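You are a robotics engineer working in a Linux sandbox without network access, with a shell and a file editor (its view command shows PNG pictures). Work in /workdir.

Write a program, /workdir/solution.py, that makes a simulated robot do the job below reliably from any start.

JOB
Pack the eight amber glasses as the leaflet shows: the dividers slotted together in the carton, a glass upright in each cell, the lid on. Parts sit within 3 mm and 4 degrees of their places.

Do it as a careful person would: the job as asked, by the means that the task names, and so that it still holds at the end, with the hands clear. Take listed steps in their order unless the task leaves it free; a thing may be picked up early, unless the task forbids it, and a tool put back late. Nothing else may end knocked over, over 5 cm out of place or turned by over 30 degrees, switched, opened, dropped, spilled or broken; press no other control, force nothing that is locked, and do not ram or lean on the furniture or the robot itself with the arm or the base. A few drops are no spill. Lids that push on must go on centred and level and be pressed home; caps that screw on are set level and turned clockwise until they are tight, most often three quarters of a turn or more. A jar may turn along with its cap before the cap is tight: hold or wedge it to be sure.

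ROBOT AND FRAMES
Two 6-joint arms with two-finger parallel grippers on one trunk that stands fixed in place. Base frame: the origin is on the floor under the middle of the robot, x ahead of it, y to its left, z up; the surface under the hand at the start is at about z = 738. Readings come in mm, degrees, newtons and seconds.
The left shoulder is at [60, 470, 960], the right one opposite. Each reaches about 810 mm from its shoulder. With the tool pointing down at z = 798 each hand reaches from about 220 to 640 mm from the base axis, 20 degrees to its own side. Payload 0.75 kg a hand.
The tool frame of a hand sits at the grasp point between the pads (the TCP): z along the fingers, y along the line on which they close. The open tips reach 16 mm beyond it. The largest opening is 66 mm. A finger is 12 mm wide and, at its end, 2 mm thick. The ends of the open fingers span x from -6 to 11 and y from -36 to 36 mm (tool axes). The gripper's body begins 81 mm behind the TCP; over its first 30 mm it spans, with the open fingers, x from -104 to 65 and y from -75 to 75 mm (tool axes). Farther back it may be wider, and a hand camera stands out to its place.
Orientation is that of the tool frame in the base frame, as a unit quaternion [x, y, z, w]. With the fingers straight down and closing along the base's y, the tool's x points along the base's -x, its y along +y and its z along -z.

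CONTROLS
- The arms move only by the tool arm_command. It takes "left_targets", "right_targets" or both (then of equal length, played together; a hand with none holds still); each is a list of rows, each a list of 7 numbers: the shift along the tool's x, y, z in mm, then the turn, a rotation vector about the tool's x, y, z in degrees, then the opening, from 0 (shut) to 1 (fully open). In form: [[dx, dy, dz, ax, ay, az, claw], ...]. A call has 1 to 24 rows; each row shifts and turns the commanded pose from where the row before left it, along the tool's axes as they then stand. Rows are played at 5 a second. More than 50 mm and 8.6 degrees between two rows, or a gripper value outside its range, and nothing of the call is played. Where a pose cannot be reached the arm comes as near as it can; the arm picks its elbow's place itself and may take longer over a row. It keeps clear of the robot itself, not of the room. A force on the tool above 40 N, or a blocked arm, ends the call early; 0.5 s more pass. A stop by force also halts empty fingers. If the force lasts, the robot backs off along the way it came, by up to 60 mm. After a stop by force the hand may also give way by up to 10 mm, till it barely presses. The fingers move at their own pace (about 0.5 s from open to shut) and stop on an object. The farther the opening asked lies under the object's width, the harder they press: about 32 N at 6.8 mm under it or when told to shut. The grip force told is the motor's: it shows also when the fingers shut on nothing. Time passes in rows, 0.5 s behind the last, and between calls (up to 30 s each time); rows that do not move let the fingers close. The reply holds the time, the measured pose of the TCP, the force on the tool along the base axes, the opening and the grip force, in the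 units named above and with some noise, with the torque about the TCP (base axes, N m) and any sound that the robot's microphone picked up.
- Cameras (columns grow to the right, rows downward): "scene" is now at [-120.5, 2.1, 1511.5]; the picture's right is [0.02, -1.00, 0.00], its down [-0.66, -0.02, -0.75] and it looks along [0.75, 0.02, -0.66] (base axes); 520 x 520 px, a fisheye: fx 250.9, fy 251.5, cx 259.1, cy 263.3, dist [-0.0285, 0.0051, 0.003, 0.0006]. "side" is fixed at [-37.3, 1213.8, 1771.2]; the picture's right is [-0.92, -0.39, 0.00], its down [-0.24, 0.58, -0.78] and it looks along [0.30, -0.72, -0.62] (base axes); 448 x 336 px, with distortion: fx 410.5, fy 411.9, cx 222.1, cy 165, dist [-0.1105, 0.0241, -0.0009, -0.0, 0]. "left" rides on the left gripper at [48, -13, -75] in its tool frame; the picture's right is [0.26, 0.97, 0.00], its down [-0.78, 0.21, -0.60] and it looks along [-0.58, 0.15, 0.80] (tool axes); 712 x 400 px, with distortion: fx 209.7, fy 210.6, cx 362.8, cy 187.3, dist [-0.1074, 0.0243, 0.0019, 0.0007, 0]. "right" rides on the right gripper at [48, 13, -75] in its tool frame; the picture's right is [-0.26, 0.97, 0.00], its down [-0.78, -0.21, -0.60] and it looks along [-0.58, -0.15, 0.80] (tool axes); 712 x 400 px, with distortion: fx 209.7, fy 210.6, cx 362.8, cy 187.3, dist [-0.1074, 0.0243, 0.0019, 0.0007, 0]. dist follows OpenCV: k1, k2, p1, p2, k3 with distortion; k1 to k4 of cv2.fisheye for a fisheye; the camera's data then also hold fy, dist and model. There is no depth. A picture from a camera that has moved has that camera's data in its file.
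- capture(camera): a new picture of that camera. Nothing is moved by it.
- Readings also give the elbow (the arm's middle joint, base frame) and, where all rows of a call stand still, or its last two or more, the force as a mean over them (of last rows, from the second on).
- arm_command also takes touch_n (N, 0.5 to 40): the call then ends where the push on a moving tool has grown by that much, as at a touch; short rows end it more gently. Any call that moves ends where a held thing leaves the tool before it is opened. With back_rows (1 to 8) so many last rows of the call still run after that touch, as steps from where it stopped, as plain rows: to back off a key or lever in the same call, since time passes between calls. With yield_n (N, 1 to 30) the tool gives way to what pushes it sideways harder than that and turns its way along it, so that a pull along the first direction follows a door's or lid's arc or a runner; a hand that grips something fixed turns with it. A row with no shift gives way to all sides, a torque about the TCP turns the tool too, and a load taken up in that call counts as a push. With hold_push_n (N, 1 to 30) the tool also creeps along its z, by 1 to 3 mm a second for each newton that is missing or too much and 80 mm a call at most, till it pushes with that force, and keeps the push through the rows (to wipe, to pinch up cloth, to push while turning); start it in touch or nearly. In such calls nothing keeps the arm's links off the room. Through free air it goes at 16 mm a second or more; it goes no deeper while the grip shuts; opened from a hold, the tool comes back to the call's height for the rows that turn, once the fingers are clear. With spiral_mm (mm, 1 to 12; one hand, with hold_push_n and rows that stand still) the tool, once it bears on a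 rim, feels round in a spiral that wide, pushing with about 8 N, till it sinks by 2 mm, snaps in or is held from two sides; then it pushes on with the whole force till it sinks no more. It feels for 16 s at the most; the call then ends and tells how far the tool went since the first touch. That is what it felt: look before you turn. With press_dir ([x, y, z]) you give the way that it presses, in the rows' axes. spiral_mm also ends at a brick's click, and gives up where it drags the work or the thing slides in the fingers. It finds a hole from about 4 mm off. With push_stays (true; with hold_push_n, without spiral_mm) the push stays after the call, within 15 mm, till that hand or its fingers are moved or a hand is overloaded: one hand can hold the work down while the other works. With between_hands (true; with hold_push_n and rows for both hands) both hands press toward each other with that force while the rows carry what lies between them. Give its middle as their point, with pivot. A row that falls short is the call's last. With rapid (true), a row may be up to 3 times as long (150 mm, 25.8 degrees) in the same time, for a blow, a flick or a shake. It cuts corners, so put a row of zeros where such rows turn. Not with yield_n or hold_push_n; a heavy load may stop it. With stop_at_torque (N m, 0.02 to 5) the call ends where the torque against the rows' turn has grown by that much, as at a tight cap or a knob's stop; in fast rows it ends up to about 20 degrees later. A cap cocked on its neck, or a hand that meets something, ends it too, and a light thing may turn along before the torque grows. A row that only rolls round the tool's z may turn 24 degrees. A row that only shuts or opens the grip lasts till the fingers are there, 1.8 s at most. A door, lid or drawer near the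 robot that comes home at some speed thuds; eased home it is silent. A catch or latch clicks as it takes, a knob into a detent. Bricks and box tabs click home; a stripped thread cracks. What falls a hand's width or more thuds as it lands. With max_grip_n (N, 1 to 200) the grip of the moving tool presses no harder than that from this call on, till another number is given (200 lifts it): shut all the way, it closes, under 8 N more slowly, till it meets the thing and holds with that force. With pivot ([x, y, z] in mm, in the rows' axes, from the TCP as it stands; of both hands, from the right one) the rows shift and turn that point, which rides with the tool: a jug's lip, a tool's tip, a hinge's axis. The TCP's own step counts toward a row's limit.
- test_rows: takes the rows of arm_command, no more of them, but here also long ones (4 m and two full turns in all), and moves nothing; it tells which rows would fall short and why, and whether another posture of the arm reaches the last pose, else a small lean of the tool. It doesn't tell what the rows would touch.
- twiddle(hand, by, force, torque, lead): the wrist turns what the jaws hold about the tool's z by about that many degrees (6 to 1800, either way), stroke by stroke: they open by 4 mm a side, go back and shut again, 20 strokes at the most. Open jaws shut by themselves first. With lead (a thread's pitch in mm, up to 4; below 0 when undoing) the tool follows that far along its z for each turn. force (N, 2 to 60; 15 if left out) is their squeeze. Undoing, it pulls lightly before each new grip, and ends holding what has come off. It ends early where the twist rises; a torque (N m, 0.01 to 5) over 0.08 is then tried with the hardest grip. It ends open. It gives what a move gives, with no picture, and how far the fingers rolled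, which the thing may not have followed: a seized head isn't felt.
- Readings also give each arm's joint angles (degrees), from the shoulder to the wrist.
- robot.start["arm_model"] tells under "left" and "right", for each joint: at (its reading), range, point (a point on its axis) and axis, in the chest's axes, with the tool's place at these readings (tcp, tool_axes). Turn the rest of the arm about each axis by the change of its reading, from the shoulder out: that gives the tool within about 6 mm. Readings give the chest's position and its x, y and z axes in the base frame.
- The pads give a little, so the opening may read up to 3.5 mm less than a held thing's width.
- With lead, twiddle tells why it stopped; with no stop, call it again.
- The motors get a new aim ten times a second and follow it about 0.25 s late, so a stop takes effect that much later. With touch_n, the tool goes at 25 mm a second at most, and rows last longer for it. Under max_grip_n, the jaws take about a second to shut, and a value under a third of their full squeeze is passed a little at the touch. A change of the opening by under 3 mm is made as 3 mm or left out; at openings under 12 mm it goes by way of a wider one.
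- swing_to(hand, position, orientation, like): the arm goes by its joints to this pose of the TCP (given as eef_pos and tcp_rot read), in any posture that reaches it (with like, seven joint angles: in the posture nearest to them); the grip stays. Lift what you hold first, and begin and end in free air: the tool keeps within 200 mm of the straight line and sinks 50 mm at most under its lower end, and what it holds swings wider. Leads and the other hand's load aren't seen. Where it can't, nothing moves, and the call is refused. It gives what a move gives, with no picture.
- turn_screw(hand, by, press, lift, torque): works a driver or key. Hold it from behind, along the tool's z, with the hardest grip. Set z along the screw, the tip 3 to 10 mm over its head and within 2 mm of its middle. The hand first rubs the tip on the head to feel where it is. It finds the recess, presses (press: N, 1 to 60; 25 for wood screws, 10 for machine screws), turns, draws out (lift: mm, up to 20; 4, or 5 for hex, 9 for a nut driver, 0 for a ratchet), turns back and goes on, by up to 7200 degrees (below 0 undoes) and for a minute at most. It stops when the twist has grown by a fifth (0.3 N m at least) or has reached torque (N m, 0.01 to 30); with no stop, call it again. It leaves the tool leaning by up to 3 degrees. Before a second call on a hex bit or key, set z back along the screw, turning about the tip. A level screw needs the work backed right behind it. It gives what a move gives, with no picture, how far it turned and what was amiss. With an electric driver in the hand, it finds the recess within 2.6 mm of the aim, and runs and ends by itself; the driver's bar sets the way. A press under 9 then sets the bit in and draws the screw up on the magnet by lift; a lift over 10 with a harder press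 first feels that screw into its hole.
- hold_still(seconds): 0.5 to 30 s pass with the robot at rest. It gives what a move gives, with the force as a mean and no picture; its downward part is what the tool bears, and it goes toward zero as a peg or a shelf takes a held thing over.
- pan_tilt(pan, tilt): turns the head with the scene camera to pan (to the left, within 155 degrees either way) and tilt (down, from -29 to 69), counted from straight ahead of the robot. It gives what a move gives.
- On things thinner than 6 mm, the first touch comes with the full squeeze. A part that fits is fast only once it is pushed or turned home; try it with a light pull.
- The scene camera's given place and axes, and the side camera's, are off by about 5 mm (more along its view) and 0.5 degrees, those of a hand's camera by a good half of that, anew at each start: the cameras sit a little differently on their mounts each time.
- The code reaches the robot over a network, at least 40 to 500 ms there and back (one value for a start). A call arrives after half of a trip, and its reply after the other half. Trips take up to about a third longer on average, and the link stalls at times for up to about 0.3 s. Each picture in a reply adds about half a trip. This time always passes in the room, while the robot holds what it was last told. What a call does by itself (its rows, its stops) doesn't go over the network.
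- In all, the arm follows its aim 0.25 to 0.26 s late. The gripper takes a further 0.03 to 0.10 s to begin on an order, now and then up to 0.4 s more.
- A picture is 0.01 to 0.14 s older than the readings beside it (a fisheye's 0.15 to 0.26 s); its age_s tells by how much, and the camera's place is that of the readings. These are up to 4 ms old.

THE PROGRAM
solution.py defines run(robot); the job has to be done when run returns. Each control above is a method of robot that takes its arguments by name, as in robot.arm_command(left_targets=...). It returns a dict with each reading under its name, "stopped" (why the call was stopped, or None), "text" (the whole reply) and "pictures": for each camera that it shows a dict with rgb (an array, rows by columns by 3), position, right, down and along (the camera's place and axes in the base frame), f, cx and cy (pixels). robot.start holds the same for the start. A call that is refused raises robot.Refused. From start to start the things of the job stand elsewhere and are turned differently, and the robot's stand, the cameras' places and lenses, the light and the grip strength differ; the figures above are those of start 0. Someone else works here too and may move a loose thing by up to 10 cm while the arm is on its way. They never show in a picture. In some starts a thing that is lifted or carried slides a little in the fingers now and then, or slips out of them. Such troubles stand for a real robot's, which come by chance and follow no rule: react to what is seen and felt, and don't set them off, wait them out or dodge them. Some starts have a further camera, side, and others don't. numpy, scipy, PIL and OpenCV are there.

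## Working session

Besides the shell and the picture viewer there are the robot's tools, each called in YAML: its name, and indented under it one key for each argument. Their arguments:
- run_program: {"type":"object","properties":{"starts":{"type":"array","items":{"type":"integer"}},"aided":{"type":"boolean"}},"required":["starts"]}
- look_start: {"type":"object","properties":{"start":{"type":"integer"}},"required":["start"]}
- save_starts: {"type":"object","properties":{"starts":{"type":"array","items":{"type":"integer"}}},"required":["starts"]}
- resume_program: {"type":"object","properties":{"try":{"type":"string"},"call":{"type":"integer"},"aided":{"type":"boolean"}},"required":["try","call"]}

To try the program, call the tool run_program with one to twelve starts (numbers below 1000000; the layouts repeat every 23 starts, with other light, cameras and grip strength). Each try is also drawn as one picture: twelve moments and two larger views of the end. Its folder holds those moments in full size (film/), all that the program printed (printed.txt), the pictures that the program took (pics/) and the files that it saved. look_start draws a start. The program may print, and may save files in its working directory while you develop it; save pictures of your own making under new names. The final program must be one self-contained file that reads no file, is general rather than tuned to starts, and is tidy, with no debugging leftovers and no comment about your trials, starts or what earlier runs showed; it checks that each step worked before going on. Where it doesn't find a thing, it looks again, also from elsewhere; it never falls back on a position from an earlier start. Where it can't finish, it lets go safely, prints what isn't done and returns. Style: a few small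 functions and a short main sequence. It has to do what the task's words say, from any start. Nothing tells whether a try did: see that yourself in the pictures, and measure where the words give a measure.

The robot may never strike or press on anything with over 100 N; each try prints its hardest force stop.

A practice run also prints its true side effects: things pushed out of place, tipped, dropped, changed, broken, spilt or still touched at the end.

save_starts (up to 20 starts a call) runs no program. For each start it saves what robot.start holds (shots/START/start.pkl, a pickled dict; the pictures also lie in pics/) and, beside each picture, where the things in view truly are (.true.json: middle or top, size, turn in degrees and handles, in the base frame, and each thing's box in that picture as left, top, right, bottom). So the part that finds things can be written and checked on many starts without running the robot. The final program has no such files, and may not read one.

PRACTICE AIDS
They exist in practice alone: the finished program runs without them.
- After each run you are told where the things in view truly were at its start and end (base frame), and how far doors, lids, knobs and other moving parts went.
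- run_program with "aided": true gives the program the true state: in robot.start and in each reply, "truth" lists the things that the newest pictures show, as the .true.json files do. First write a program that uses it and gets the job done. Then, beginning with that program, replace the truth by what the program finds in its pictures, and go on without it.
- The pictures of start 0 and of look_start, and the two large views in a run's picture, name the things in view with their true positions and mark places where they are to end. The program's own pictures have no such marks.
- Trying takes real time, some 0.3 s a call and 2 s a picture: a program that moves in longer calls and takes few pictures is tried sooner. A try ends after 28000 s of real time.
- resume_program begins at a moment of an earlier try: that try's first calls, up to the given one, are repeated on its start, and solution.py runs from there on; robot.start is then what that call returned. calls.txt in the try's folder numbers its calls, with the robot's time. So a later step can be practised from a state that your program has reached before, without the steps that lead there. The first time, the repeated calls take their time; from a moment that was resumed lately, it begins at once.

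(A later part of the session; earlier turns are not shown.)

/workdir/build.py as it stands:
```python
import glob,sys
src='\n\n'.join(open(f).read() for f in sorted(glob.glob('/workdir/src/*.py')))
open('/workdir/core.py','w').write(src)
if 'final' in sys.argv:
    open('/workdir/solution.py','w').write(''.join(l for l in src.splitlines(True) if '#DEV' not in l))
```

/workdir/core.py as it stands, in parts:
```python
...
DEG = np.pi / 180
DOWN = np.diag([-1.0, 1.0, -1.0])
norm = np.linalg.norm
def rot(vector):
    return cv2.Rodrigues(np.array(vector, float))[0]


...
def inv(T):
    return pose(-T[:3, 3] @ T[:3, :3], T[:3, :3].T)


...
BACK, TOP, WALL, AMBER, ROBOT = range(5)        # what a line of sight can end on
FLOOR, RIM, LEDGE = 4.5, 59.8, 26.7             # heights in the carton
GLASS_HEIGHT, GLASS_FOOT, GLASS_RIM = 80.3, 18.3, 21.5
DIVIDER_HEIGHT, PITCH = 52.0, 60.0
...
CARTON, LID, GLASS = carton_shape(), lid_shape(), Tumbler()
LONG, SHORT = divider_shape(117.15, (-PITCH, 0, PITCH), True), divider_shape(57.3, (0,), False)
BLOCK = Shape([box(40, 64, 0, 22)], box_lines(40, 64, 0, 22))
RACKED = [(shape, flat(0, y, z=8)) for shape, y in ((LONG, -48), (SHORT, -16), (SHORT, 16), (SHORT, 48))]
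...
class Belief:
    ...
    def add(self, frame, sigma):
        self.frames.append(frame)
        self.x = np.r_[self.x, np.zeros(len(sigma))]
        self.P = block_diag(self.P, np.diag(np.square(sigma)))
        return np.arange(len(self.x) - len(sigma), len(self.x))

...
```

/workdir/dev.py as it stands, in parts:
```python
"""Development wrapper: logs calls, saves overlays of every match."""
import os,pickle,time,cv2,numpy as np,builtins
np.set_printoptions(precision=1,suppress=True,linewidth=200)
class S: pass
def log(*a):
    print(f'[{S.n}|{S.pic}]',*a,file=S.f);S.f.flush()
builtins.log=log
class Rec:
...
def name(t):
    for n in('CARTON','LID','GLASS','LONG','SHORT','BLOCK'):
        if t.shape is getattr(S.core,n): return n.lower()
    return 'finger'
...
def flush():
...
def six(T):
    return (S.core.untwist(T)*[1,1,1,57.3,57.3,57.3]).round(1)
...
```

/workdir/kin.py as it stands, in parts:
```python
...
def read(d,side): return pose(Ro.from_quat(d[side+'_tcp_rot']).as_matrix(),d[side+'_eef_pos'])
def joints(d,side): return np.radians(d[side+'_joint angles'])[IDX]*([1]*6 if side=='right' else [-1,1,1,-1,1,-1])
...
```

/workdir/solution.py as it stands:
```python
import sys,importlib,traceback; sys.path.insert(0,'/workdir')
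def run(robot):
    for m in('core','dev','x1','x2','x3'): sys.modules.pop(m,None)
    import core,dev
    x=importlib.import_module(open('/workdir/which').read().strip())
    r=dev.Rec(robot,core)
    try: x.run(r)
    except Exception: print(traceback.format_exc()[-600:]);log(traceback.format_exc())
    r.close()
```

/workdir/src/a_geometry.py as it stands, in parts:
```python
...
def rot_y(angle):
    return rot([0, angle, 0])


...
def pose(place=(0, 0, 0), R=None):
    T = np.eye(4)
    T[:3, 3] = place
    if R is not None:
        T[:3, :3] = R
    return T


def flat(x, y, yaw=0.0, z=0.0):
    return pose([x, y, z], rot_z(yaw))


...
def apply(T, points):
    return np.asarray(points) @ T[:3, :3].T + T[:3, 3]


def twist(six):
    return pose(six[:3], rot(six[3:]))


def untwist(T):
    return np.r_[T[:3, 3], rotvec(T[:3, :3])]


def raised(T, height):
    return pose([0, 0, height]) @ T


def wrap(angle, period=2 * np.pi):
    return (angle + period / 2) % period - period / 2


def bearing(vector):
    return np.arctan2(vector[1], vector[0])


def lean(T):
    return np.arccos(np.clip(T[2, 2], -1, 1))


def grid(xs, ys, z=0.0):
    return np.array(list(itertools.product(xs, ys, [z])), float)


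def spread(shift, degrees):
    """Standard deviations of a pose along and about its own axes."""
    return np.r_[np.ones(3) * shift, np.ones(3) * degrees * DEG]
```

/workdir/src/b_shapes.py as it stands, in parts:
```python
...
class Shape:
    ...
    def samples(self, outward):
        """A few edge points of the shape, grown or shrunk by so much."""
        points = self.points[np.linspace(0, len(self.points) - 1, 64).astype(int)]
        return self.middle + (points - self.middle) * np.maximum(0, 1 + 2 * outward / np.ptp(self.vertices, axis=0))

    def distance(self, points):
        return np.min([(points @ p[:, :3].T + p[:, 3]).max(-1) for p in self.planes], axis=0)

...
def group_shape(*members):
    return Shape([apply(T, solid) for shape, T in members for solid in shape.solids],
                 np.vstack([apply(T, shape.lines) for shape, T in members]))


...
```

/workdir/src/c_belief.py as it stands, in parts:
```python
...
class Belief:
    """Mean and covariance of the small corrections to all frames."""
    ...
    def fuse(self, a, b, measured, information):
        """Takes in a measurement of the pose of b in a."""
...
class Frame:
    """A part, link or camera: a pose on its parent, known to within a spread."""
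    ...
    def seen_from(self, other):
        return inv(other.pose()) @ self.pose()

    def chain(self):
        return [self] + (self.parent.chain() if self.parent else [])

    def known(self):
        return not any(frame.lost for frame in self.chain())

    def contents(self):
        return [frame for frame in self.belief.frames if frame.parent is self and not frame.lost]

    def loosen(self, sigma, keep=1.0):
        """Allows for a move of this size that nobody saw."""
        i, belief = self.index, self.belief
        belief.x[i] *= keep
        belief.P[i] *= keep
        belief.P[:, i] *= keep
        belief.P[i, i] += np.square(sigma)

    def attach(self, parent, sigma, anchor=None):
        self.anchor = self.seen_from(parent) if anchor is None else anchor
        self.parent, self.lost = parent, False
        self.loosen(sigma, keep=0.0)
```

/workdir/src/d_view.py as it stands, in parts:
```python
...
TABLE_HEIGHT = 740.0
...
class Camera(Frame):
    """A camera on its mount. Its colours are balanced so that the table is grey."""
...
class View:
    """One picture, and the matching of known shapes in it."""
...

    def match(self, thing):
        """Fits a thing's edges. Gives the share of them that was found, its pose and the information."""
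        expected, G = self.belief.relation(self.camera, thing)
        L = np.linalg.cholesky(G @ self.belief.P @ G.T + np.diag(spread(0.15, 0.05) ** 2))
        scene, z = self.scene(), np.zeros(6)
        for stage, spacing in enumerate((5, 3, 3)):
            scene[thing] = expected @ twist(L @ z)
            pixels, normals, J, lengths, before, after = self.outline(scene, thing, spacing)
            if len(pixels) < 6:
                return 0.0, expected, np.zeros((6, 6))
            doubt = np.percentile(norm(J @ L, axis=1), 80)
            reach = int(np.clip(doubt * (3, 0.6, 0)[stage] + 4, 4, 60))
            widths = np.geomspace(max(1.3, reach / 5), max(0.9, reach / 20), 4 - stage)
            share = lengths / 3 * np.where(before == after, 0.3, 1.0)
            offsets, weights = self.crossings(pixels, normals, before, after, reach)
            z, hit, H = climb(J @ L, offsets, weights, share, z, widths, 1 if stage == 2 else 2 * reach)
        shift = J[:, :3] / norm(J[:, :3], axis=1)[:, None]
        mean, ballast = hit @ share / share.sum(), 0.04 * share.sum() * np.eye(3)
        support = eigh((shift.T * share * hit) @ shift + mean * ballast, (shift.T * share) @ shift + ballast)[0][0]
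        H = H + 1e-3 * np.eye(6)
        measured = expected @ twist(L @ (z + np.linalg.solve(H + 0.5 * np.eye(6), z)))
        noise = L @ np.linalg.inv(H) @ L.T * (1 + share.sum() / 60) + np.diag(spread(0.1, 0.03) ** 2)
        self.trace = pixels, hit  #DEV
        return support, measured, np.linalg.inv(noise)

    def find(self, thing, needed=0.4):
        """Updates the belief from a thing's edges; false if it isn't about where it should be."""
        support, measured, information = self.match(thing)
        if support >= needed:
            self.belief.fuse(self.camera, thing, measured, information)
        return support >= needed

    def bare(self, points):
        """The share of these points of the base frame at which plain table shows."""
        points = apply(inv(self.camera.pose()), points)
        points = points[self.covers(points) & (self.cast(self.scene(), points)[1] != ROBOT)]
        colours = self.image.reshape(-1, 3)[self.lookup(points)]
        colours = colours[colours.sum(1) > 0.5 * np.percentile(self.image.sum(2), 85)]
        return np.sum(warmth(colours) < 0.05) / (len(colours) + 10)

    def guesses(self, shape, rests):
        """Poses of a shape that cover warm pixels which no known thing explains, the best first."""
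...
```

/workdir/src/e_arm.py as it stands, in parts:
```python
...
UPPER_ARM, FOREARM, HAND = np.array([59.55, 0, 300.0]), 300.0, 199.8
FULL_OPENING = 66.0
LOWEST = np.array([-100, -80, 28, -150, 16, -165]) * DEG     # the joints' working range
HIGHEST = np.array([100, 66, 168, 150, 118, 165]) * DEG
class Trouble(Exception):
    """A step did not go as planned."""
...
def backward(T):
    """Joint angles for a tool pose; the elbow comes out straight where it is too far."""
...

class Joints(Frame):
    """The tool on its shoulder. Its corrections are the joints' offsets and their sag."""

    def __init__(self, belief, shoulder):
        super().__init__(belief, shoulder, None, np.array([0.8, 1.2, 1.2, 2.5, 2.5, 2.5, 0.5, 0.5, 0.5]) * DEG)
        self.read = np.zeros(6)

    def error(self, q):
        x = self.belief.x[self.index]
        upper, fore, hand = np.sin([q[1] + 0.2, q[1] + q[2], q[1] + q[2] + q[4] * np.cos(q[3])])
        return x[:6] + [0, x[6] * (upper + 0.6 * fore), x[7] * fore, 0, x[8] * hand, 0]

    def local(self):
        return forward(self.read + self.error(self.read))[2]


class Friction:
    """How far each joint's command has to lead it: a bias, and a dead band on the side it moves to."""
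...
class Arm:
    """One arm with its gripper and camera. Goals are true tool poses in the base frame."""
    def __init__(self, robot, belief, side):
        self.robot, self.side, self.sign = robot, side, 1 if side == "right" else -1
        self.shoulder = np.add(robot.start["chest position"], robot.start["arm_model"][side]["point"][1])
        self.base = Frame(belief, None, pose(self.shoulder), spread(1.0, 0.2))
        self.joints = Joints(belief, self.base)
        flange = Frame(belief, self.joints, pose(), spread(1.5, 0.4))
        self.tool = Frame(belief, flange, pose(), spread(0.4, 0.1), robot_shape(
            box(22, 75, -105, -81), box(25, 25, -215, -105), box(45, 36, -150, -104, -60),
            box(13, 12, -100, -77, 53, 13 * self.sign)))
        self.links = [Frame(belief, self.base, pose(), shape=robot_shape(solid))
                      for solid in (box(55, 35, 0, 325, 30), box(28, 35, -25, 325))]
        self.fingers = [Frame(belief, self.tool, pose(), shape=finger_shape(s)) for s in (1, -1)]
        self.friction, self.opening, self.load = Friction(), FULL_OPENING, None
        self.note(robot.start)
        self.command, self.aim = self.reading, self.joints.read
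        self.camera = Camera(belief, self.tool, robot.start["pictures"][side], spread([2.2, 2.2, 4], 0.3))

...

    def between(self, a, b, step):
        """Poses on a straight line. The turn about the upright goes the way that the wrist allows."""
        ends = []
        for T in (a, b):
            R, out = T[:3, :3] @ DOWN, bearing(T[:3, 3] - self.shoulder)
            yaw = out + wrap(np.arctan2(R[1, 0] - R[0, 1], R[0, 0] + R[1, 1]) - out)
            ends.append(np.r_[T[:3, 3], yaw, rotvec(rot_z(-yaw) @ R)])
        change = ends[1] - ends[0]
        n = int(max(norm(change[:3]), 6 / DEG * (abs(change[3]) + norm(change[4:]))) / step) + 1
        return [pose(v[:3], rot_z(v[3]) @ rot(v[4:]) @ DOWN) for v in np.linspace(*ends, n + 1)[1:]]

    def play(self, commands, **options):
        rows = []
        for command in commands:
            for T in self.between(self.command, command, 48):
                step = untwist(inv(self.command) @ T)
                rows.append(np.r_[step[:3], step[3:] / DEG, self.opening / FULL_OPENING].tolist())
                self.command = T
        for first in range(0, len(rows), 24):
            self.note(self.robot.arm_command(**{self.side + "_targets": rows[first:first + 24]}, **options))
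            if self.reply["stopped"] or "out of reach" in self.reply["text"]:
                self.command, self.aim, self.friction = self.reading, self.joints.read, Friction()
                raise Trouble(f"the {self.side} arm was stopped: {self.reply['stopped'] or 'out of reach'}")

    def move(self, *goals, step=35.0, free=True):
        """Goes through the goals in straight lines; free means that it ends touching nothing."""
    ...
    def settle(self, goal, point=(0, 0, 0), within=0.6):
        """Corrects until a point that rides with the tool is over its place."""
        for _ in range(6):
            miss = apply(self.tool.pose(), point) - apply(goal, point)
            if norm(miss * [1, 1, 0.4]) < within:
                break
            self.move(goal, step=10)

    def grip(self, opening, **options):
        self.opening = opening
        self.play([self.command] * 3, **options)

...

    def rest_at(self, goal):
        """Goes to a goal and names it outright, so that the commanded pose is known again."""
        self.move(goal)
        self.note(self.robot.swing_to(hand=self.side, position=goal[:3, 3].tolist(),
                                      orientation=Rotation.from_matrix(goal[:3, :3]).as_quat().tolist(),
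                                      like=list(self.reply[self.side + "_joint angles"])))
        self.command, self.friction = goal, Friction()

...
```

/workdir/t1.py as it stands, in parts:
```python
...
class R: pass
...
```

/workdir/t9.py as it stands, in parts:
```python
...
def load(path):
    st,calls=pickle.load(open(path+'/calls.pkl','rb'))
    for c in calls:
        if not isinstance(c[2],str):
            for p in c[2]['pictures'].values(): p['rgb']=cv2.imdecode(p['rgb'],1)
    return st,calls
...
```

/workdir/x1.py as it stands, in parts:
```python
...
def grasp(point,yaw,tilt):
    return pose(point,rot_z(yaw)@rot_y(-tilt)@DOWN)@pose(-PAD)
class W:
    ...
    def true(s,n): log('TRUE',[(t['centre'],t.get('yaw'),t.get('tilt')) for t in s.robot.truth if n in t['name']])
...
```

```bash
cd /workdir && export OPENBLAS_NUM_THREADS=1 && python3 - <<'E'
s=open('src/d_view.py').read()
s=s.replace("def match(self, thing):","def match(self, thing, slack=0.0):")
s=s.replace("np.diag(spread(0.15, 0.05) ** 2))","np.diag(spread(0.15, 0.05) ** 2 + slack ** 2))")
a=s.index('    def find(');b=s.index('    def bare(')
s=s[:a]+'''    def find(self, thing, slack=None):
        """Updates the belief from a thing's edges, if they are there. It may have shifted by about slack."""
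        support, *fit = self.match(thing)
        if slack is not None and support < 0.65:
            wider, *other = self.match(thing, slack)
            if wider > max(support + 0.15, 0.4):
                log("shifted", name(thing), round(support, 2), round(wider, 2), six(inv(thing.seen_from(self.camera)) @ other[0]))  #DEV
                thing.loosen(slack)
                support, fit = wider, other
        if support > 0.28:
            self.belief.fuse(self.camera, thing, *fit)
        self.support = support  #DEV
        return support > 0.28

'''+s[b:]
open('src/d_view.py','w').write(s)
s=open('src/e_arm.py').read()
s=s.replace("self.friction, self.opening, self.load = Friction(), FULL_OPENING, None","self.friction, self.opening = Friction(), FULL_OPENING")
s=s.replace('''    def between(self''','''    def clearance(self, goal, opening, obstacles):
        """The gap between the gripper at a goal and the nearest of some points."""
        points = apply(inv(goal), obstacles)
        points = np.vstack([points[norm(points - [0, 0, -70], axis=1) < 130], [0, 0, 100]])
        return min(self.tool.shape.distance(points).min() - 3,
                   *(finger.shape.distance(points - [0, s * opening / 2, 0]).min()
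                     for finger, s in zip(self.fingers, (1, -1))))

    def between(self''')
s=s.replace("self.play([self.command] * 3, **options)","self.play([self.command] * 2, **options)")
open('src/e_arm.py','w').write(s)
E
cat > src/f_bench.py <<'E'
# ---------------------------------------------------------------- the things on the table

ON_ITS_SIDE = pose([0, 0, GLASS_FOOT - 0.5], rot_y(87.7 * DEG)) @ pose([0, 0, 0])
FACE_DOWN = pose([0, 0, 2], rot([90 * DEG, 0, 0]))
PLATFORM_EDGE = grid([205], range(-700, 700, 10), 840)


def resting_poses(shape):
    if shape is GLASS:
        return [pose()] + [flat(0, 0, yaw * DEG) @ ON_ITS_SIDE for yaw in range(0, 360, 20)]
    rest = FACE_DOWN if shape in (LONG, SHORT) else pose()
    return [flat(0, 0, yaw * DEG) @ rest for yaw in range(0, 180 if shape in (CARTON, LID) else 360, 6)]


def sliding(thing, shift):
    """The spread of a thing that has slid on what bears it, or between the pads that hold it."""
    held = thing.parent.shape and ROBOT in thing.parent.shape.tones
    normal = np.abs(thing.local()[1 if held else 2, :3])
    turn = (normal + 0.3 * held) * min(1.2, (120 if held else 50) / thing.shape.radius)
    return shift * spread(1 - normal * (0.7 if held else 0.98), turn * [1, 1, thing.shape is not GLASS])


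class Bench:
    """The robot, the things of the job, and the ways of looking for them."""

    def __init__(self, robot):
        self.robot, self.belief, self.head, self.doubted = robot, Belief(), None, []
        self.arms = [Arm(robot, self.belief, side) for side in ("right", "left")]
        self.table = Frame(self.belief, None, pose([0, 0, TABLE_HEIGHT]), spread([0, 0, 9], 0))
        self.things = [Frame(self.belief, self.table, pose(), spread(0, 0), shape)
                       for shape in [CARTON, LID, BLOCK, LONG] + 3 * [SHORT] + 8 * [GLASS]]
        self.carton, self.lid, self.rack = self.things[:3]
        self.dividers, self.glasses = self.things[3:7], self.things[7:]
        for thing in self.things:
            thing.lost = True
        for divider, (_, place) in zip(self.dividers, RACKED):
            divider.attach(self.rack, spread([1.5, 0.5, 0.3], [1.5, 0.1, 0.4]), place)

    def get_ready(self):
        """Finds the hand cameras' places from the fingers, clears the view and turns the head to the table."""
        for arm in self.arms:
            view = View(self.robot.start["pictures"][arm.side], arm.camera)
            for finger in arm.fingers[::-arm.sign]:
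                if view.match(finger)[0] > 0.7:
                    view.find(finger)
            self.park(arm)
        self.robot.pan_tilt(pan=0, tilt=50)

    def aloft(self, T, height=CARRYING_HEIGHT):
        return raised(T, max(0, self.table.pose()[2, 3] + height - apply(T, PAD)[2]))

    def travel(self, arm, goal):
        arm.move(self.aloft(arm.tool.pose()), self.aloft(goal), goal)

    def park(self, arm):
        home = pose(arm.shoulder + [220, -30 * arm.sign, 110], DOWN)
        if not arm.in_step or norm((arm.tool.pose() - home)[:3, 3]) > 30:
            self.travel(arm, home)
        if not arm.in_step:
            arm.restate(home)

    def obstacles(self, but):
        return np.vstack([PLATFORM_EDGE] + [apply(thing.pose(), thing.shape.points[::2]) for thing in self.things
                                            if thing.known() and but not in thing.chain()])

    def look(self, arms, *wanted):
        """Measures what is near the hand cameras. The wanted things have to be among it."""
        found = set()
        for view in [arm.look() for arm in arms]:
            told = []  #DEV
            for thing in self.things:
                if thing.known() and (thing in wanted or norm(thing.seen_from(view.camera)[:3, 3])
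                                      < 150 + 2.5 * thing.shape.radius):
                    was = thing.seen_from(view.camera)  #DEV
                    if view.find(thing, sliding(thing, 8) if thing in wanted else None):
                        found.add(thing)
                    told += [f"{name(thing)} {view.support:.2f} {six(inv(was) @ thing.seen_from(view.camera))}" if thing in wanted else f"{name(thing)[0]}{view.support * 100:.0f}"]  #DEV
            log(" see", view.no, *told)  #DEV
        for thing in set(wanted) - found:
            thing.lost = True
            self.doubted.append((thing.shape, thing.pose()))
        if not found.issuperset(wanted):
            raise Trouble("a part is not where it should be")

    def locate(self, thing, view):
        """Searches a picture for a thing that stands or lies on the table."""
        members = [thing] + thing.contents()
        shape = group_shape(*[(m.shape, m.seen_from(thing)) for m in members]) if thing is self.rack else thing.shape
        table, tried = self.table.pose(), []

        def alike(a, b):
            return norm(apply(a, shape.middle) - apply(b, shape.middle)) < 0.6 * shape.radius and (
                thing in (self.carton, self.lid) or norm(untwist(inv(a) @ b)[3:]) < 35 * DEG)

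        def assume(T):
            thing.attach(self.table, spread(0.2, 0), inv(table) @ T)
            thing.loosen(sliding(thing, 10))

        for score, T in view.guesses(shape, [table @ rest for rest in resting_poses(thing.shape)]):
            if score < 0.7 or len(tried) == 4:
                break
            if not any(alike(T, other) for _, other in tried):
                assume(T)
                score += np.average([view.match(m)[0] for m in members], weights=[m.shape.radius ** 2 for m in members])
                score -= 0.2 * sum(s is thing.shape and alike(T, other) for s, other in self.doubted)
                tried.append((score - 0.15 * (lean(T) > 1), T))
        score, T = max(tried, key=lambda guess: guess[0], default=(0, None))
        log("locate", name(thing), [round(float(t[0]), 2) for t in tried], six(T) if tried else "")  #DEV
        thing.lost = score < 1.1
        if not thing.lost:
            assume(T)
            for member in members:
                view.find(member)

    def review(self):
        """Looks over the table, and searches for whatever is no longer where it was."""
        picture = self.robot.capture(camera="scene")["pictures"]["scene"]
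        self.head = self.head or Camera(self.belief, None, picture, spread([5, 5, 8], 0.5))
        view = View(picture, self.head)
        for thing in self.table.contents():
            if view.bare(apply(thing.pose(), thing.shape.samples(-8))) > (0.6 if thing.shape is GLASS else 0.3):
                log("gone", name(thing), six(thing.pose()))  #DEV
                thing.lost = True
            else:
                view.find(thing)
        for thing in self.things:
            if thing.lost:
                self.locate(thing, view)

    def search(self, things):
        """Looks for lost things with the hand cameras, from several places."""
        for arm in self.arms:
            for yaw in (55, 30, 5, -20):
                if all(thing.known() for thing in things) or self.load(arm):
                    break
                self.travel(arm, flat(*arm.shoulder[:2], arm.sign * yaw * DEG) @ grasp([420, 0, 1020], 10))
                self.look([arm])
                view = arm.look()
                for thing in self.things:
                    if thing.lost:
                        self.locate(thing, view)
            self.park(arm)

    def load(self, arm):
        return next((thing for thing in self.things if thing.parent is arm.tool and not thing.lost), None)
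E
cat > src/g_plan.py <<'E'
# ---------------------------------------------------------------- planning

Handling = namedtuple("Handling", "grips turns width opening release force stops press")
HANDLING = {
    CARTON: Handling([grasp([x, y, 44], tilt) for x in (-80, -40, 0) for y in (-60.6, 60.6) for tilt in (0, 15, 30)],
                     turns=2, width=3, opening=26, release=26, force=32, stops=(), press=2),
    LONG: Handling([grasp([-28, 0, 38], tilt) for tilt in range(0, 50, 5)],
                   turns=2, width=3, opening=22, release=22, force=32, stops=(62, 47, 4), press=1.5),
    SHORT: Handling([grasp([-17, 0, 38], tilt) for tilt in range(0, 50, 5)],
                    turns=2, width=3, opening=22, release=22, force=32, stops=(62, 47, 18), press=2),
    GLASS: Handling([grasp([0, 0, 65], tilt) for tilt in (0, 10, 20, 28, 36, 44, 50, 56, 62)],
                    turns=24, width=41, opening=66, release=51, force=20, stops=(64, 6), press=1.5),
    LID: Handling([grasp([0, 0, 77], tilt) for tilt in range(0, 50, 5)],
                  turns=2, width=15, opening=50, release=50, force=32, stops=(41, 20), press=8),
}


class Carry(namedtuple("Carry", "cost arm thing grip base seat")):
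    """An arm takes a thing by a grip and brings it to a seat on a base."""

    def goal(self, height):
        return raised(self.base.pose() @ self.seat @ inv(self.thing.local()), height)

    def offset(self):
        return inv(self.seat) @ self.thing.seen_from(self.base)


def slant(grip):
    return np.pi - lean(grip)


def effort(bench, arm, T, opening, obstacles):
    """How awkward a tool pose is; infinite if it is out of reach or touches something."""
    margin = min(arm.margin(T), arm.margin(bench.aloft(T)))
    if margin < 0 or apply(T, arm.tool.shape.vertices)[:, 2].min() < bench.table.pose()[2, 3] + 10:
        return np.inf
    gap, q = arm.clearance(T, opening, obstacles), backward(pose(-arm.shoulder) @ T)
    return 8 / min(gap, 25) + 2 / (2 + margin / DEG) + 0.1 * (q[3] ** 2 + q[5] ** 2) if gap > 1.5 else np.inf


def approaches(bench, thing, T, holds, opening):
    """For each arm and grip, the best turns of it about the axis of a thing at T, with their effort."""
    obstacles, count = bench.obstacles(thing), HANDLING[thing.shape].turns
    for arm, grip in holds:
        turns = [(effort(bench, arm, T @ flat(0, 0, turn) @ grip, opening, obstacles), turn)
                 for turn in np.arange(count) * 2 * np.pi / count]
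        yield [option for option in sorted(turns)[:5] if option[0] < np.inf]


def plan_carries(bench, things, base, seat):
    """The easiest carry to the seat for each of these like things that has one."""
    how, target = HANDLING[things[0].shape], base.pose() @ seat
    held = [(arm, inv(things[0].local())) for arm in bench.arms if bench.load(arm) is things[0]]
    holds = held or list(itertools.product(bench.arms, how.grips))
    ends = list(approaches(bench, things[0], target, holds, how.release))
    holds, ends = list(itertools.compress(holds, ends)), [turns for turns in ends if turns]
    for thing in things[:1] if held else things:
        starts = [[(0, 0)]] if held else approaches(bench, thing, thing.pose(), holds, how.opening)
        carries = [Carry(a + b + 2 * slant(grip) ** 2, arm, thing, flat(0, 0, first) @ grip, base,
                         seat @ flat(0, 0, second - first))
                   for (arm, grip), start, end in zip(holds, starts, ends)
                   for (a, first), (b, second) in itertools.product(start, end)]
        for carry in sorted(carries, key=lambda c: c.cost):
            way = carry.arm.between(bench.aloft(thing.pose() @ carry.grip),
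                                    bench.aloft(base.pose() @ carry.seat @ carry.grip), 80)
            if min(carry.arm.margin(T) for T in way) > -3 * DEG:
                yield carry
                break


def plan_set_down(bench, thing, keep_free=np.zeros((0, 3))):
    """A carry to a free spot of the table that is easy to reach."""
    taken = np.vstack([bench.obstacles(thing), keep_free])[:, :2]
    room = norm(thing.shape.vertices[:, :2], axis=1).max() + 40
    spots = sorted(grid(range(280, 640, 30), range(-560, 300, 30))[:, :2], key=lambda spot: norm(spot - [350, 170]))
    for spot in spots:
        if norm(taken - spot, axis=1).min() > room and norm(spot - thing.pose()[:2, 3]) > 40:
            for carry in plan_carries(bench, [thing], bench.table, flat(*spot)):
                return carry
    return None


def best_carton_place(bench):
    """Where both arms can work in the carton with the least ado, and the glasses that stand there."""
    right, left = (arm.shoulder[:2] for arm in bench.arms)
    fixed = np.vstack([apply(thing.pose(), thing.shape.points[::6]) for thing in bench.things[1:7]])
    fixed, glasses = fixed * [1, 1, 0], [glass.pose()[:3, 3] * [1, 1, 0] for glass in bench.glasses]

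    def gaps(T, points):
        return norm(np.maximum(np.abs(apply(inv(T), points)[:, :2]) - CARTON.vertices.max(0)[:2], 0), axis=1)

    def strain(T):
        return (max(0, norm(T[:2, 3] - right) - 480) / 45) ** 2 + (max(0, norm(T[:2, 3] - left) - 560) / 110) ** 2

    options = [(strain(bench.carton.local()) - 2, None, [])]
    for x, y, yaw in itertools.product(range(300, 480, 15), range(-180, 60, 15), range(0, 180, 15)):
        T = flat(x, y, yaw * DEG)
        if apply(T, CARTON.vertices)[:, 0].min() > 240 and gaps(T, fixed).min() > 35:
            in_the_way = list(itertools.compress(bench.glasses, gaps(T, glasses) < 48))
            options.append((strain(T) + 0.8 * len(in_the_way), T, in_the_way))
    return min(options, key=lambda option: option[0])[1:]


def watching_pose(bench, arm, carry):
    """Where the free hand's camera sees a part over its seat from the side, clear of the other arm."""
    target, options = carry.base.pose() @ carry.seat, []
    busy = apply(bench.aloft(carry.goal(0)), [[0, 0, -90], [0, 0, -HAND]])
    for swing, tilt in itertools.product((0, -18, 18, -36, 36), (45, 40, 35, 30, 20)):
        T = flat(*target[:2, 3], bearing(target[:3, 3] - arm.shoulder) + swing * DEG) @ grasp([-205, 0, 0], tilt)
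        T = bench.aloft(T)
        room = norm(busy - apply(T, [0, 0, -60]), axis=1).min()
        facing = abs(target[:3, 1] @ T[:3, 2]) / np.sin(tilt * DEG) if carry.thing in bench.dividers else 0
        if arm.margin(T) > 0:
            options.append((min(room, 290) / 50 + min(facing, 0.7) * 2 + tilt / 40 - abs(swing) / 100, T))
    if not options:
        raise Trouble("the other hand cannot watch the carton")
    return max(options, key=lambda option: option[0])[1]
E
cat > src/h_handle.py <<'E'
# ---------------------------------------------------------------- handling


def take(bench, carry):
    arm, thing, how = carry.arm, carry.thing, HANDLING[carry.thing.shape]
    arm.opening = FULL_OPENING
    bench.travel(arm, bench.aloft(thing.pose() @ carry.grip))
    thing.loosen(sliding(thing, 1))
    bench.look([arm], thing)
    arm.opening = how.opening
    arm.move(raised(thing.pose() @ carry.grip, 60), raised(thing.pose() @ carry.grip, 30), step=20)
    bench.look([arm], thing)
    arm.settle(raised(thing.pose() @ carry.grip, 28), within=2.5)
    arm.move(thing.pose() @ carry.grip, step=8)
    arm.settle(thing.pose() @ carry.grip, within=1)
    log("at", six(inv(carry.grip) @ arm.tool.seen_from(thing)))  #DEV
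    arm.grip(0, max_grip_n=how.force)
    log("grip", arm.width)  #DEV
    if not arm.holds(how.width):
        arm.grip(how.opening)
        thing.loosen(sliding(thing, 8))
        raise Trouble("the fingers missed a part")
    disturb(bench, thing.parent)
    thing.attach(arm.tool, spread(1, [1.5, 1.5, thing.shape is not GLASS]))
    arm.move(raised(arm.tool.pose(), 24), step=8, free=False)


def disturb(bench, base):
    """Allows for the slight shifts of a rack or carton, and of the dividers in it, that a touch causes."""
    if base is not bench.table:
        base.loosen(sliding(base, 0.6))
        for divider in set(base.contents()) & set(bench.dividers):
            divider.loosen(spread([0.4, 0.4, 0.05], [0.6, 0.03, 0.2]))


def check_load(bench, carry, eyes):
    if not carry.arm.holds(HANDLING[carry.thing.shape].width):
        raise Trouble("a part slipped from the fingers")
    carry.thing.loosen(sliding(carry.thing, 0.8))
    bench.look(eyes, *[frame for frame in (carry.base, carry.thing) if frame.shape])
    log("offset", six(carry.offset()))  #DEV


def line_up(bench, carry, eyes, height):
    for _ in range(4):
        carry.arm.settle(carry.goal(height), carry.thing.local()[:3, 3])
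        check_load(bench, carry, eyes)
        if norm(carry.offset()[:2, 3]) < 1 and lean(carry.offset()) < 1.5 * DEG:
            break


def feed_in(bench, carry, eyes):
    """Lowers a part into the carton stop by stop; false if it catches on the way."""
    first, *stops = HANDLING[carry.thing.shape].stops
    line_up(bench, carry, eyes, first)
    for height in stops:
        carry.arm.move(carry.goal(height), step=5, free=False)
        disturb(bench, carry.base)
        check_load(bench, carry, eyes)
        if carry.offset()[2, 3] > height + 3 or lean(carry.offset()) > 3 * DEG:
            return False
    if carry.thing.shape in (GLASS, LONG):
        carry.arm.settle(carry.goal(stops[-1] - 1), carry.thing.local()[:3, 3], within=0.8)
    return True


def release(bench, carry):
    arm, thing, how = carry.arm, carry.thing, HANDLING[carry.thing.shape]
    arm.move(carry.goal(-how.press), step=3, free=False)
    log("down", six(carry.offset()))  #DEV
    miss = untwist(carry.offset())
    miss *= [1, 1, 0, 0, 0, 1] if miss[2] < 2 else 1
    thing.attach(carry.base, spread(0.3, 0.2) if thing.shape in (GLASS, CARTON) else spread(1, [2, 1, 0]),
                 carry.seat @ twist(miss))
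    thing.loosen(sliding(thing, 2))
    disturb(bench, carry.base)
    if thing.shape is LONG:
        arm.grip(8)
    arm.grip(how.release)
    arm.move(raised(arm.tool.pose(), 30), step=8)
    arm.opening = FULL_OPENING
    arm.move(bench.aloft(arm.tool.pose(), 140))


def put(bench, carry):
    arm, eyes = carry.arm, [carry.arm]
    bench.travel(arm, bench.aloft(carry.goal(0)))
    if carry.base is bench.carton:
        helper = next(other for other in bench.arms if other is not arm)
        bench.travel(helper, watching_pose(bench, helper, carry))
        eyes = [helper, arm]
    check_load(bench, carry, eyes)
    if carry.base is bench.table:
        arm.move(carry.goal(12), step=15)
        check_load(bench, carry, eyes)
    elif not any(feed_in(bench, carry, eyes) for _ in range(4)):
        raise Trouble("a part keeps catching on its way in")
    release(bench, carry)
    bench.look(eyes, carry.thing)
    log("END", six(carry.offset()), truth(bench, carry))  #DEV


def move_part(bench, carry):
    log("== CARRY", name(carry.thing), carry.arm.side, f"cost {carry.cost:.1f} slant {slant(carry.grip) / DEG:.0f}", carry.thing.pose()[:2, 3], (carry.base.pose() @ carry.seat)[:2, 3])  #DEV
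    for arm in bench.arms:
        if arm is not carry.arm:
            bench.park(arm)
    if not bench.load(carry.arm):
        take(bench, carry)
    put(bench, carry)


def recover(bench):
    """Brings both hands clear after a trouble; what one still holds stays in it."""
    for arm in bench.arms:
        load = bench.load(arm)
        if load and not arm.holds(HANDLING[load.shape].width):
            load.lost = True
        arm.move(bench.aloft(arm.tool.pose()), step=12)
    for arm in bench.arms:
        bench.park(arm)
E
cat > src/i_job.py <<'E'
# ---------------------------------------------------------------- the job

TOLERANCE = 2.4
LONG_SEAT, LID_SEAT = flat(0, 0, z=FLOOR), flat(0, 0, z=27.3)
SHORT_SEATS = [flat(x, 0, 90 * DEG, FLOOR) for x in (0, PITCH, -PITCH)]


def miss(bench, thing, seat):
    """How far a thing is from a seat in the carton, with each degree counted as 0.7 mm."""
    if thing.lost or thing.parent is not bench.carton:
        return np.inf
    offset = inv(seat) @ thing.local()
    turn = 0 if thing.shape is GLASS else abs(wrap(bearing(offset[:, 0]), np.pi))
    return max(norm(apply(offset, thing.shape.middle) - thing.shape.middle), 0.7 * max(lean(offset), turn) / DEG)


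def cells(bench):
    """The glasses' seats, row by row, those farthest from the left arm first."""
    x, y, _ = np.where(apply(inv(bench.carton.pose()), bench.arms[1].shoulder) > 0, PITCH, -PITCH)
    return [flat(x * column, y * row, z=FLOOR) for row in (-0.5, 0.5) for column in (-1.5, -0.5, 0.5, 1.5)]


def survey(bench):
    """Finds all things, and lets each hand's camera measure the carton from two sides."""
    bench.search(bench.things)
    if not all(thing.known() for thing in bench.things):
        raise Trouble("not all parts are in sight")
    for arm in bench.arms:
        for swing, tilt, back in ((-20, 10, 170), (20, 25, 220)):
            place = bench.carton.pose()[:3, 3]
            bench.travel(arm, flat(*place[:2], bearing(place - arm.shoulder) + swing * DEG, place[2])
                         @ grasp([-max(back, norm((place - arm.shoulder)[:2]) - 510), 0, 230], tilt))
            bench.look([arm], bench.carton)
        bench.park(arm)
    return True


def bring_carton(bench):
    """Moves the carton to where both arms reach into it; true if it stands there already."""
    place, in_the_way = best_carton_place(bench)
    if place is None:
        return True
    if in_the_way:
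        footprint = apply(place, grid(range(-140, 141, 20), range(-80, 81, 20)))
        carries = filter(None, (plan_set_down(bench, glass, footprint) for glass in in_the_way))
    else:
        carries = plan_carries(bench, [bench.carton], bench.table, place)
    move_part(bench, first(carries))
    return False


def fill(bench, things, seat):
    """Brings one of the things to a seat in the carton; true if one is seen to sit there already."""
    nearest = min(things, key=lambda thing: miss(bench, thing, seat))
    if miss(bench, nearest, seat) < TOLERANCE:
        return True
    loose = [thing for thing in things if thing.known() and thing.parent is not bench.carton]
    loose = [nearest] if miss(bench, nearest, seat) < 25 else sorted(loose, key=lambda t: t.parent.shape is None or t.parent is bench.rack)
    if not loose:
        bench.search(things)
        return False
    carries = sorted(plan_carries(bench, loose, bench.carton, seat), key=lambda c: c.cost - 4 * slant(c.grip) ** 2)
    if not carries and nearest.shape is GLASS:
        carries = filter(None, (plan_set_down(bench, glass) for glass in loose))
    move_part(bench, first(carries))
    return miss(bench, min(things, key=lambda thing: miss(bench, thing, seat)), seat) < TOLERANCE


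def first(carries):
    for carry in carries:
        return carry
    raise Trouble("no arm can reach a part or its place")


def see_through(bench, step, *arguments):
    """Repeats a step, with a fresh look each time, until it reports that it is done."""
    for _ in range(7):
        try:
            bench.review()
            if step(bench, *arguments):
                return
        except Trouble as trouble:
            print(f"Trying again: {trouble}.")
            log("TROUBLE", trouble)  #DEV
            raise  #DEV
            recover(bench)
    raise Trouble("too many tries")


def run(robot):
    bench = Bench(robot)
    bench.get_ready()
    see_through(bench, survey)
    see_through(bench, bring_carton)
    see_through(bench, fill, bench.dividers[:1], LONG_SEAT)
    for seat in SHORT_SEATS:
        see_through(bench, fill, bench.dividers[1:], seat)
    for seat in cells(bench):
        see_through(bench, fill, bench.glasses, seat)
    see_through(bench, fill, [bench.lid], LID_SEAT)
    for arm in bench.arms:
        bench.park(arm)
E
python3 - <<'E'
s=open('src/e_arm.py').read()
s=s.replace("FULL_OPENING = 66.0\n","FULL_OPENING, CARRYING_HEIGHT = 66.0, 185.0\nPAD = np.array([3.4, 0, 15.0])                               # the middle of the fingertips, in the tool's axes\n")
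s=s.replace('''class Joints(Frame):''','''def grasp(point, degrees):
    """The tool with its fingertips at a point, slanted from straight down toward +x."""
    return pose(point, rot_y(-degrees * DEG) @ DOWN) @ pose(-PAD)


class Joints(Frame):''')
s=s.replace('''    def rest_at(self, goal):
        """Goes to a goal and names it outright, so that the commanded pose is known again."""
        self.move(goal)
''','''    def restate(self, goal):
        """Names a nearby goal outright, so that the commanded pose is known again after a stop."""
''').replace("self.command, self.friction = goal, Friction()","self.command, self.friction, self.in_step = goal, Friction(), True")
s=s.replace("self.command, self.aim, self.friction = self.reading, self.joints.read, Friction()","self.command, self.friction, self.in_step = self.reading, Friction(), False")
s=s.replace("self.command, self.aim = self.reading, self.joints.read","self.command, self.in_step = self.reading, False")
s=s.replace("self.aim","aim")
open('src/e_arm.py','w').write(s)
s=open('dev.py').read()
s+='''
NAMES=dict(carton='glassware carton',lid='carton lid',long='long divider',short='short divider',glass='amber glass')
def truth(bench,carry):
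    c=S.core;T=S.rec.truth or [];C=[t for t in T if t['name']=='glassware carton']
    L=[t for t in T if t['name']==NAMES[name(carry.thing)]]
    if not L or not C: return ''
    B=c.flat(0,0,0,C[0]['centre'][2]-30)
    if carry.base is bench.carton:
        y=c.bearing(bench.carton.pose()[:,0]);B=c.flat(*C[0]['centre'][:2],y+c.wrap(C[0]['yaw']*c.DEG-y,np.pi),C[0]['centre'][2]-30)
    e=[(c.apply(c.inv(B@carry.seat),t['centre'])-carry.thing.shape.middle,t.get('tilt')) for t in L]
    return 'TRUE %s %s'%min(e,key=lambda e:np.linalg.norm(e[0]))
builtins.truth=truth
'''
s=s.replace("print(f'[{S.n}|{S.pic}]',*a,file=S.f)","print(f'[{S.n}|{S.pic}]',re.sub(r'\\[ ','[',re.sub(r' +',' ',re.sub(r'(?<![0-9])0\\.(?=[0-9])','.',' '.join(map(str,a))))).replace('-0. ','0 ').replace('. ',' ').replace(' ]',']'),file=S.f)").replace("import os,","import re,os,")
open('dev.py','w').write(s)
E
python3 build.py; echo core > which
cat > dry.py <<'E'
"""Replays a recorded run's replies (as long as the calls are of the same kind)."""
import sys,os,time,core,dev
from t9 import load
class Fake:
    class Refused(Exception): pass
    def __init__(s,path): s.start,s.calls=load(path);s.i=0;s.n=int(sys.argv[2]) if len(sys.argv)>2 else len(s.calls)
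    def __getattr__(s,k):
        def f(**kw):
            j=s.i
            if k=='capture':
                while j<s.n and s.calls[j][0]!='capture': j+=1
                if j>=s.n or s.calls[j][1]!=kw: raise SystemExit(f'replay ends at {j}')
                s.i=j+1;return s.calls[j][2]
            while j<s.n and s.calls[j][0]!='capture': j+=1
            while s.calls[j-1][0]=='capture': j-=1
            return s.calls[j-1][2]
        return f
os.makedirs('/tmp/dry',exist_ok=True)
r=dev.Rec(Fake(sys.argv[1]),core,'/tmp/dry')
try: core.run(r)
finally: dev.flush()
E
python3 dry.py runs/013_start10; cat /tmp/dry/log.txt
cat > t10.py <<'E'
"""Plans all layouts from the truth."""
from t4 import *
import json,builtins,core,dev
dev.S.core=core
for s in map(int,sys.argv[1:]) if sys.argv[1:] else range(23):
    r=R();r.start=pickle.load(open(f'shots/{s}/start.pkl','rb'));b=Bench(r);T={}
    import glob
    for f in glob.glob(f'shots/{s}/pics/*.true.json'):
        d=json.load(open(f))
        for t in (d if isinstance(d,list) else d['things']): T[t['name'],tuple(t['centre'])]=t
    of=lambda n:[flat(*t['centre'][:2],t['yaw']*DEG) for t in T.values() if t['name']==n]
    z=spread(0,0);b.carton.attach(b.table,z,of('glassware carton')[0]);b.lid.attach(b.table,z,of('carton lid')[0]);b.rack.attach(b.table,z,of('long divider')[0]@flat(0,48))
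    for g,P in zip(b.glasses,of('amber glass')): g.attach(b.table,z,P)
    o=[];t0=time.time()
    def mv(b,c):
        o.append(f"{name(c.thing)[0] if c.base is b.carton else name(c.thing)[0].upper()}{c.arm.side[0]}{slant(c.grip)/DEG:.0f}:{c.cost-2*slant(c.grip)**2:.1f}"+(f"({c.seat[0,3]:.0f},{c.seat[1,3]:.0f},{bearing(c.seat[:,0])/DEG:.0f})" if c.thing is b.carton else ''))
        if c.base is b.carton: c.thing.attach(c.arm.tool,z,inv(c.grip));watching_pose(b,[a for a in b.arms if a is not c.arm][0],c)
        c.thing.attach(c.base,z,c.seat)
    core.move_part=mv;b.review=lambda:0;builtins.log=lambda *a:0
    try:
        see_through(b,bring_carton);see_through(b,fill,b.dividers[:1],LONG_SEAT)
        for seat in SHORT_SEATS: see_through(b,fill,b.dividers[1:],seat)
        for seat in cells(b): see_through(b,fill,b.glasses,seat)
        see_through(b,fill,[b.lid],LID_SEAT)
    except Trouble as e: o.append('FAIL')
    print(s,f'{time.time()-t0:.0f}s',*o)
E
python3 t10.py
```

```text
0 6s Gl0:0.8 Cr0:0.9(315,-60,90) lr0:1.3 sr10:2.3 sr10:2.3 sr10:1.7 gl36:1.7 gl36:1.8 gl20:1.4 gl28:1.8 gl28:1.9 gl20:1.6 gl0:1.5 gl0:1.4 lr0:0.8
1 4s lr0:1.3 sr10:2.3 sr15:2.3 sr15:1.8 gr44:2.1 gl44:2.0 gl44:2.1 gr28:1.9 gl28:1.8 gl28:1.9 gl28:1.9 gr20:2.1 lr20:1.0
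2 4s lr0:1.3 sr10:2.2 sr10:2.2 sr10:1.6 gl44:1.9 gl36:1.7 gl28:1.6 gr36:2.0 gl36:1.9 gr10:1.6 gl20:1.6 gl10:1.7 lr0:1.0
3 5s Gl28:1.2 Cr0:1.2(315,-60,-90) lr0:1.3 sr10:2.3 sr10:2.3 sr15:1.6 gl36:1.8 gr36:1.9 gr36:2.0 gl56:2.9 gl28:1.7 gl20:1.5 gl0:1.4 gl0:1.4 lr0:1.0
4 6s Gl0:0.8 Cl15:1.1(315,-60,-90) lr0:1.3 sr10:2.3 sr10:2.3 sr15:1.7 gl36:1.6 gl36:1.6 gl10:1.3 gl10:1.3 gl28:1.7 gl20:1.7 gl0:1.5 gl0:1.4 lr5:0.9
5 5s Cr0:0.9(375,-120,0) lr0:1.3 sr10:2.2 sr10:2.2 sr10:1.6 gl50:2.3 gl44:1.7 gl44:2.0 gl28:1.6 gl36:1.6 gr10:1.3 gl20:1.5 gr10:1.6 lr0:1.0
6 6s Gl10:0.9 Cr0:1.3(315,-45,-90) lr0:1.3 sr10:2.3 sr10:2.3 sr15:1.6 gl44:2.0 gl28:1.5 gr36:2.0 gl10:1.3 gl28:1.6 gl10:1.6 gl0:1.4 gl0:1.4 lr0:0.9
7 4s lr5:1.5 sr10:2.2 sr10:2.2 sr15:1.5 gr36:1.9 gl44:2.2 gl28:1.7 gl20:1.5 gr44:3.3 gl44:2.5 gl28:1.8 gl10:1.6 lr0:0.9
8 5s Cr0:0.9(315,-60,90) lr0:1.3 sr10:2.3 sr10:2.3 sr15:1.7 gl36:1.7 gl36:1.7 gl10:1.3 gl0:1.4 gl28:2.0 gl20:1.5 gl10:1.4 gl0:1.4 lr0:0.9
9 5s Cr0:1.0(315,-105,-90) lr0:1.3 sr10:2.2 sr10:2.3 sr15:1.6 gl44:2.1 gl36:1.6 gl28:1.5 gl20:1.4 gr10:1.7 gl28:1.7 gl10:1.6 gl0:1.4 lr0:0.9
10 5s Cr0:0.9(315,-60,90) lr0:1.3 sr10:2.2 sr10:2.3 sr10:1.7 gl36:1.6 gl44:2.3 gr36:2.0 gl20:1.5 gl28:1.8 gl20:1.5 gl10:1.4 gl0:1.4 lr5:0.9
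11 5s Cl15:0.9(315,-60,90) lr0:1.3 sr10:2.2 sr10:2.3 sr15:1.6 gl36:1.8 gr36:2.0 gl10:1.3 gr10:1.4 gl28:1.9 gl20:1.5 gl0:1.5 gl0:1.4 lr0:1.0
12 6s Gl20:1.0 Cr0:0.8(375,-90,-120) lr0:1.3 sr10:2.4 sr10:2.4 sr10:1.8 gl44:2.0 gl36:1.8 gl28:1.6 gl20:1.6 gl28:1.9 gl20:1.6 gr0:1.5 gl10:1.7 lr0:0.8
13 5s Cr0:1.0(390,-60,-165) lr0:1.3 sr10:2.3 sr10:2.2 sr15:1.6 gl36:1.7 gl28:1.7 gl28:1.8 gr10:1.6 gl20:1.6 gr28:1.9 gl10:1.5 gl10:1.6 lr0:1.0
14 5s Cl15:1.0(315,-90,90) lr10:1.5 sr15:2.3 sr20:2.7 sr25:2.2 gl44:2.1 gl28:1.5 gl10:1.6 gl0:1.4 gl36:2.2 gl20:1.8 gl10:1.5 gl0:1.4 lr5:1.0
15 7s Gl10:0.9 Gl0:0.8 Cr0:0.9(315,-60,90) lr0:1.3 sr10:2.3 sr10:2.3 sr15:1.7 gl36:1.6 gl20:1.5 gl20:1.5 gl0:1.4 gl28:1.9 gl20:1.6 gl0:1.5 gl0:1.4 lr0:0.9
16 5s Cr0:0.9(315,-60,90) lr0:1.3 sr10:2.3 sr15:2.2 sr15:1.7 gl36:1.6 gl20:1.5 gl10:1.3 gr28:1.7 gl28:2.1 gr50:2.8 gl0:1.5 gl0:1.4 lr0:0.8
17 5s Cr0:1.0(315,-60,90) lr0:1.3 sr10:2.3 sr10:2.3 sr15:1.7 gl36:1.6 gl20:1.5 gl10:1.3 gl20:1.6 gl28:1.9 gl20:1.5 gl0:1.5 gl0:1.4 lr0:0.9
18 4s lr0:1.3 sr10:2.3 sr10:2.3 sr15:1.7 gl44:2.0 gr50:2.4 gl36:1.8 gl28:1.8 gl28:1.7 gl20:1.6 gl20:1.5 gl20:2.0 lr0:0.9
19 5s Cr0:0.8(315,-90,-90) lr0:1.3 sr10:2.3 sr10:2.3 sr15:1.6 gl44:1.8 gl28:1.5 gl10:1.6 gl10:1.3 gl36:2.4 gl20:1.7 gl10:1.5 gl0:1.4 lr15:1.2
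20 5s Cr0:1.0(375,-90,-180) lr0:1.4 sr15:2.2 sr10:2.2 sr15:1.5 gl44:1.7 gl36:1.7 gl28:1.6 gl20:1.7 gr28:1.7 gr36:1.9 gr10:1.3 gl10:1.5 lr5:1.0
21 5s Cl0:0.9(315,-60,-90) lr0:1.3 sr10:2.2 sr10:2.2 sr15:1.5 gl36:1.6 gl28:1.5 gr36:1.9 gl20:1.4 gl28:1.7 gl20:1.6 gl0:1.4 gl0:1.4 lr0:0.9
22 5s Gl28:1.2 Cr0:1.0(375,-90,0) lr0:1.3 sr10:2.1 sr10:2.2 sr15:1.5 gl50:2.1 gl36:1.6 gl28:1.5 gl20:1.6 gr36:2.0 gl20:1.5 gr10:1.3 gl10:1.6 lr0:0.9Traceback (most recent call last):
  File "/workdir/dry.py", line 20, in <module>
    try: core.run(r)
         ~~~~~~~~^^^
  File "/workdir/core.py", line 1230, in run
    see_through(bench, survey)
    ~~~~~~~~~~~^^^^^^^^^^^^^^^
  File "/workdir/core.py", line 1216, in see_through
    bench.review()
    ~~~~~~~~~~~~^^
  File "/workdir/core.py", line 876, in review
    self.locate(thing, view)
    ~~~~~~~~~~~^^^^^^^^^^^^^
  File "/workdir/core.py", line 851, in locate
    assume(T)
    ~~~~~~^^^
  File "/workdir/core.py", line 845, in assume
    thing.loosen(sliding(thing, 10))
                 ~~~~~~~^^^^^^^^^^^
  File "/workdir/core.py", line 767, in sliding
    turn = (normal + 0.3 * held) * min(1.2, (120 if held else 50) / thing.shape.radius)
                     ~~~~^~~~~~
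TypeError: unsupported operand type(s) for *: 'float' and 'NoneType'
```

```bash
cd /workdir && export OPENBLAS_NUM_THREADS=1 && sed -i 's/held = thing.parent.shape and ROBOT/held = thing.parent.shape is not None and ROBOT/' src/f_bench.py && python3 build.py && time python3 dry.py runs/013_start10; cat /tmp/dry/log.txt
```

```text
[6|1] locate carton [1.84, 1.53, .96, .87] [430.1 -85.2 740 0 0 174]
[6|1] locate lid [1.94, .87] [634.7 -507.1 732.1 0 0 24]
[6|1] locate block [1.52, 1.26, 1.17, .99] [536.1 -291.4 732.9 0 0 6]
[6|1] locate glass [2.04, 2.04, 1.96, 1.47] [404.6 318.6 732.8 0 0 0]
[6|1] locate glass [2.03, 1.96, 1.47, 1.99] [584.2 246 732.5 0 0 0]
[6|1] locate glass [1.95, 2.0, 1.99, 1.9] [473.4 165.8 732.5 0 0 0]
[6|1] locate glass [1.96, 1.99, 1.9, 1.81] [653 -90.3 732.3 0 0 0]
[6|1] locate glass [1.96, 1.91, 1.81, 1.49] [645.4 51.1 732.2 0 0 0]
[6|1] locate glass [1.9, 1.72, 1.74, 1.53] [500.2 89.3 732.2 0 0 0]
[6|1] locate glass [1.74, 1.72, 1.26, 1.53] [656.9 173.4 732.1 0 0 0]
[6|1] locate glass [1.86, 1.28, 1.37, 1.67] [561.3 142.8 732 0 0 0]
replay ends at 9

real	0m22.636s
user	0m18.160s
sys	0m4.260s
```

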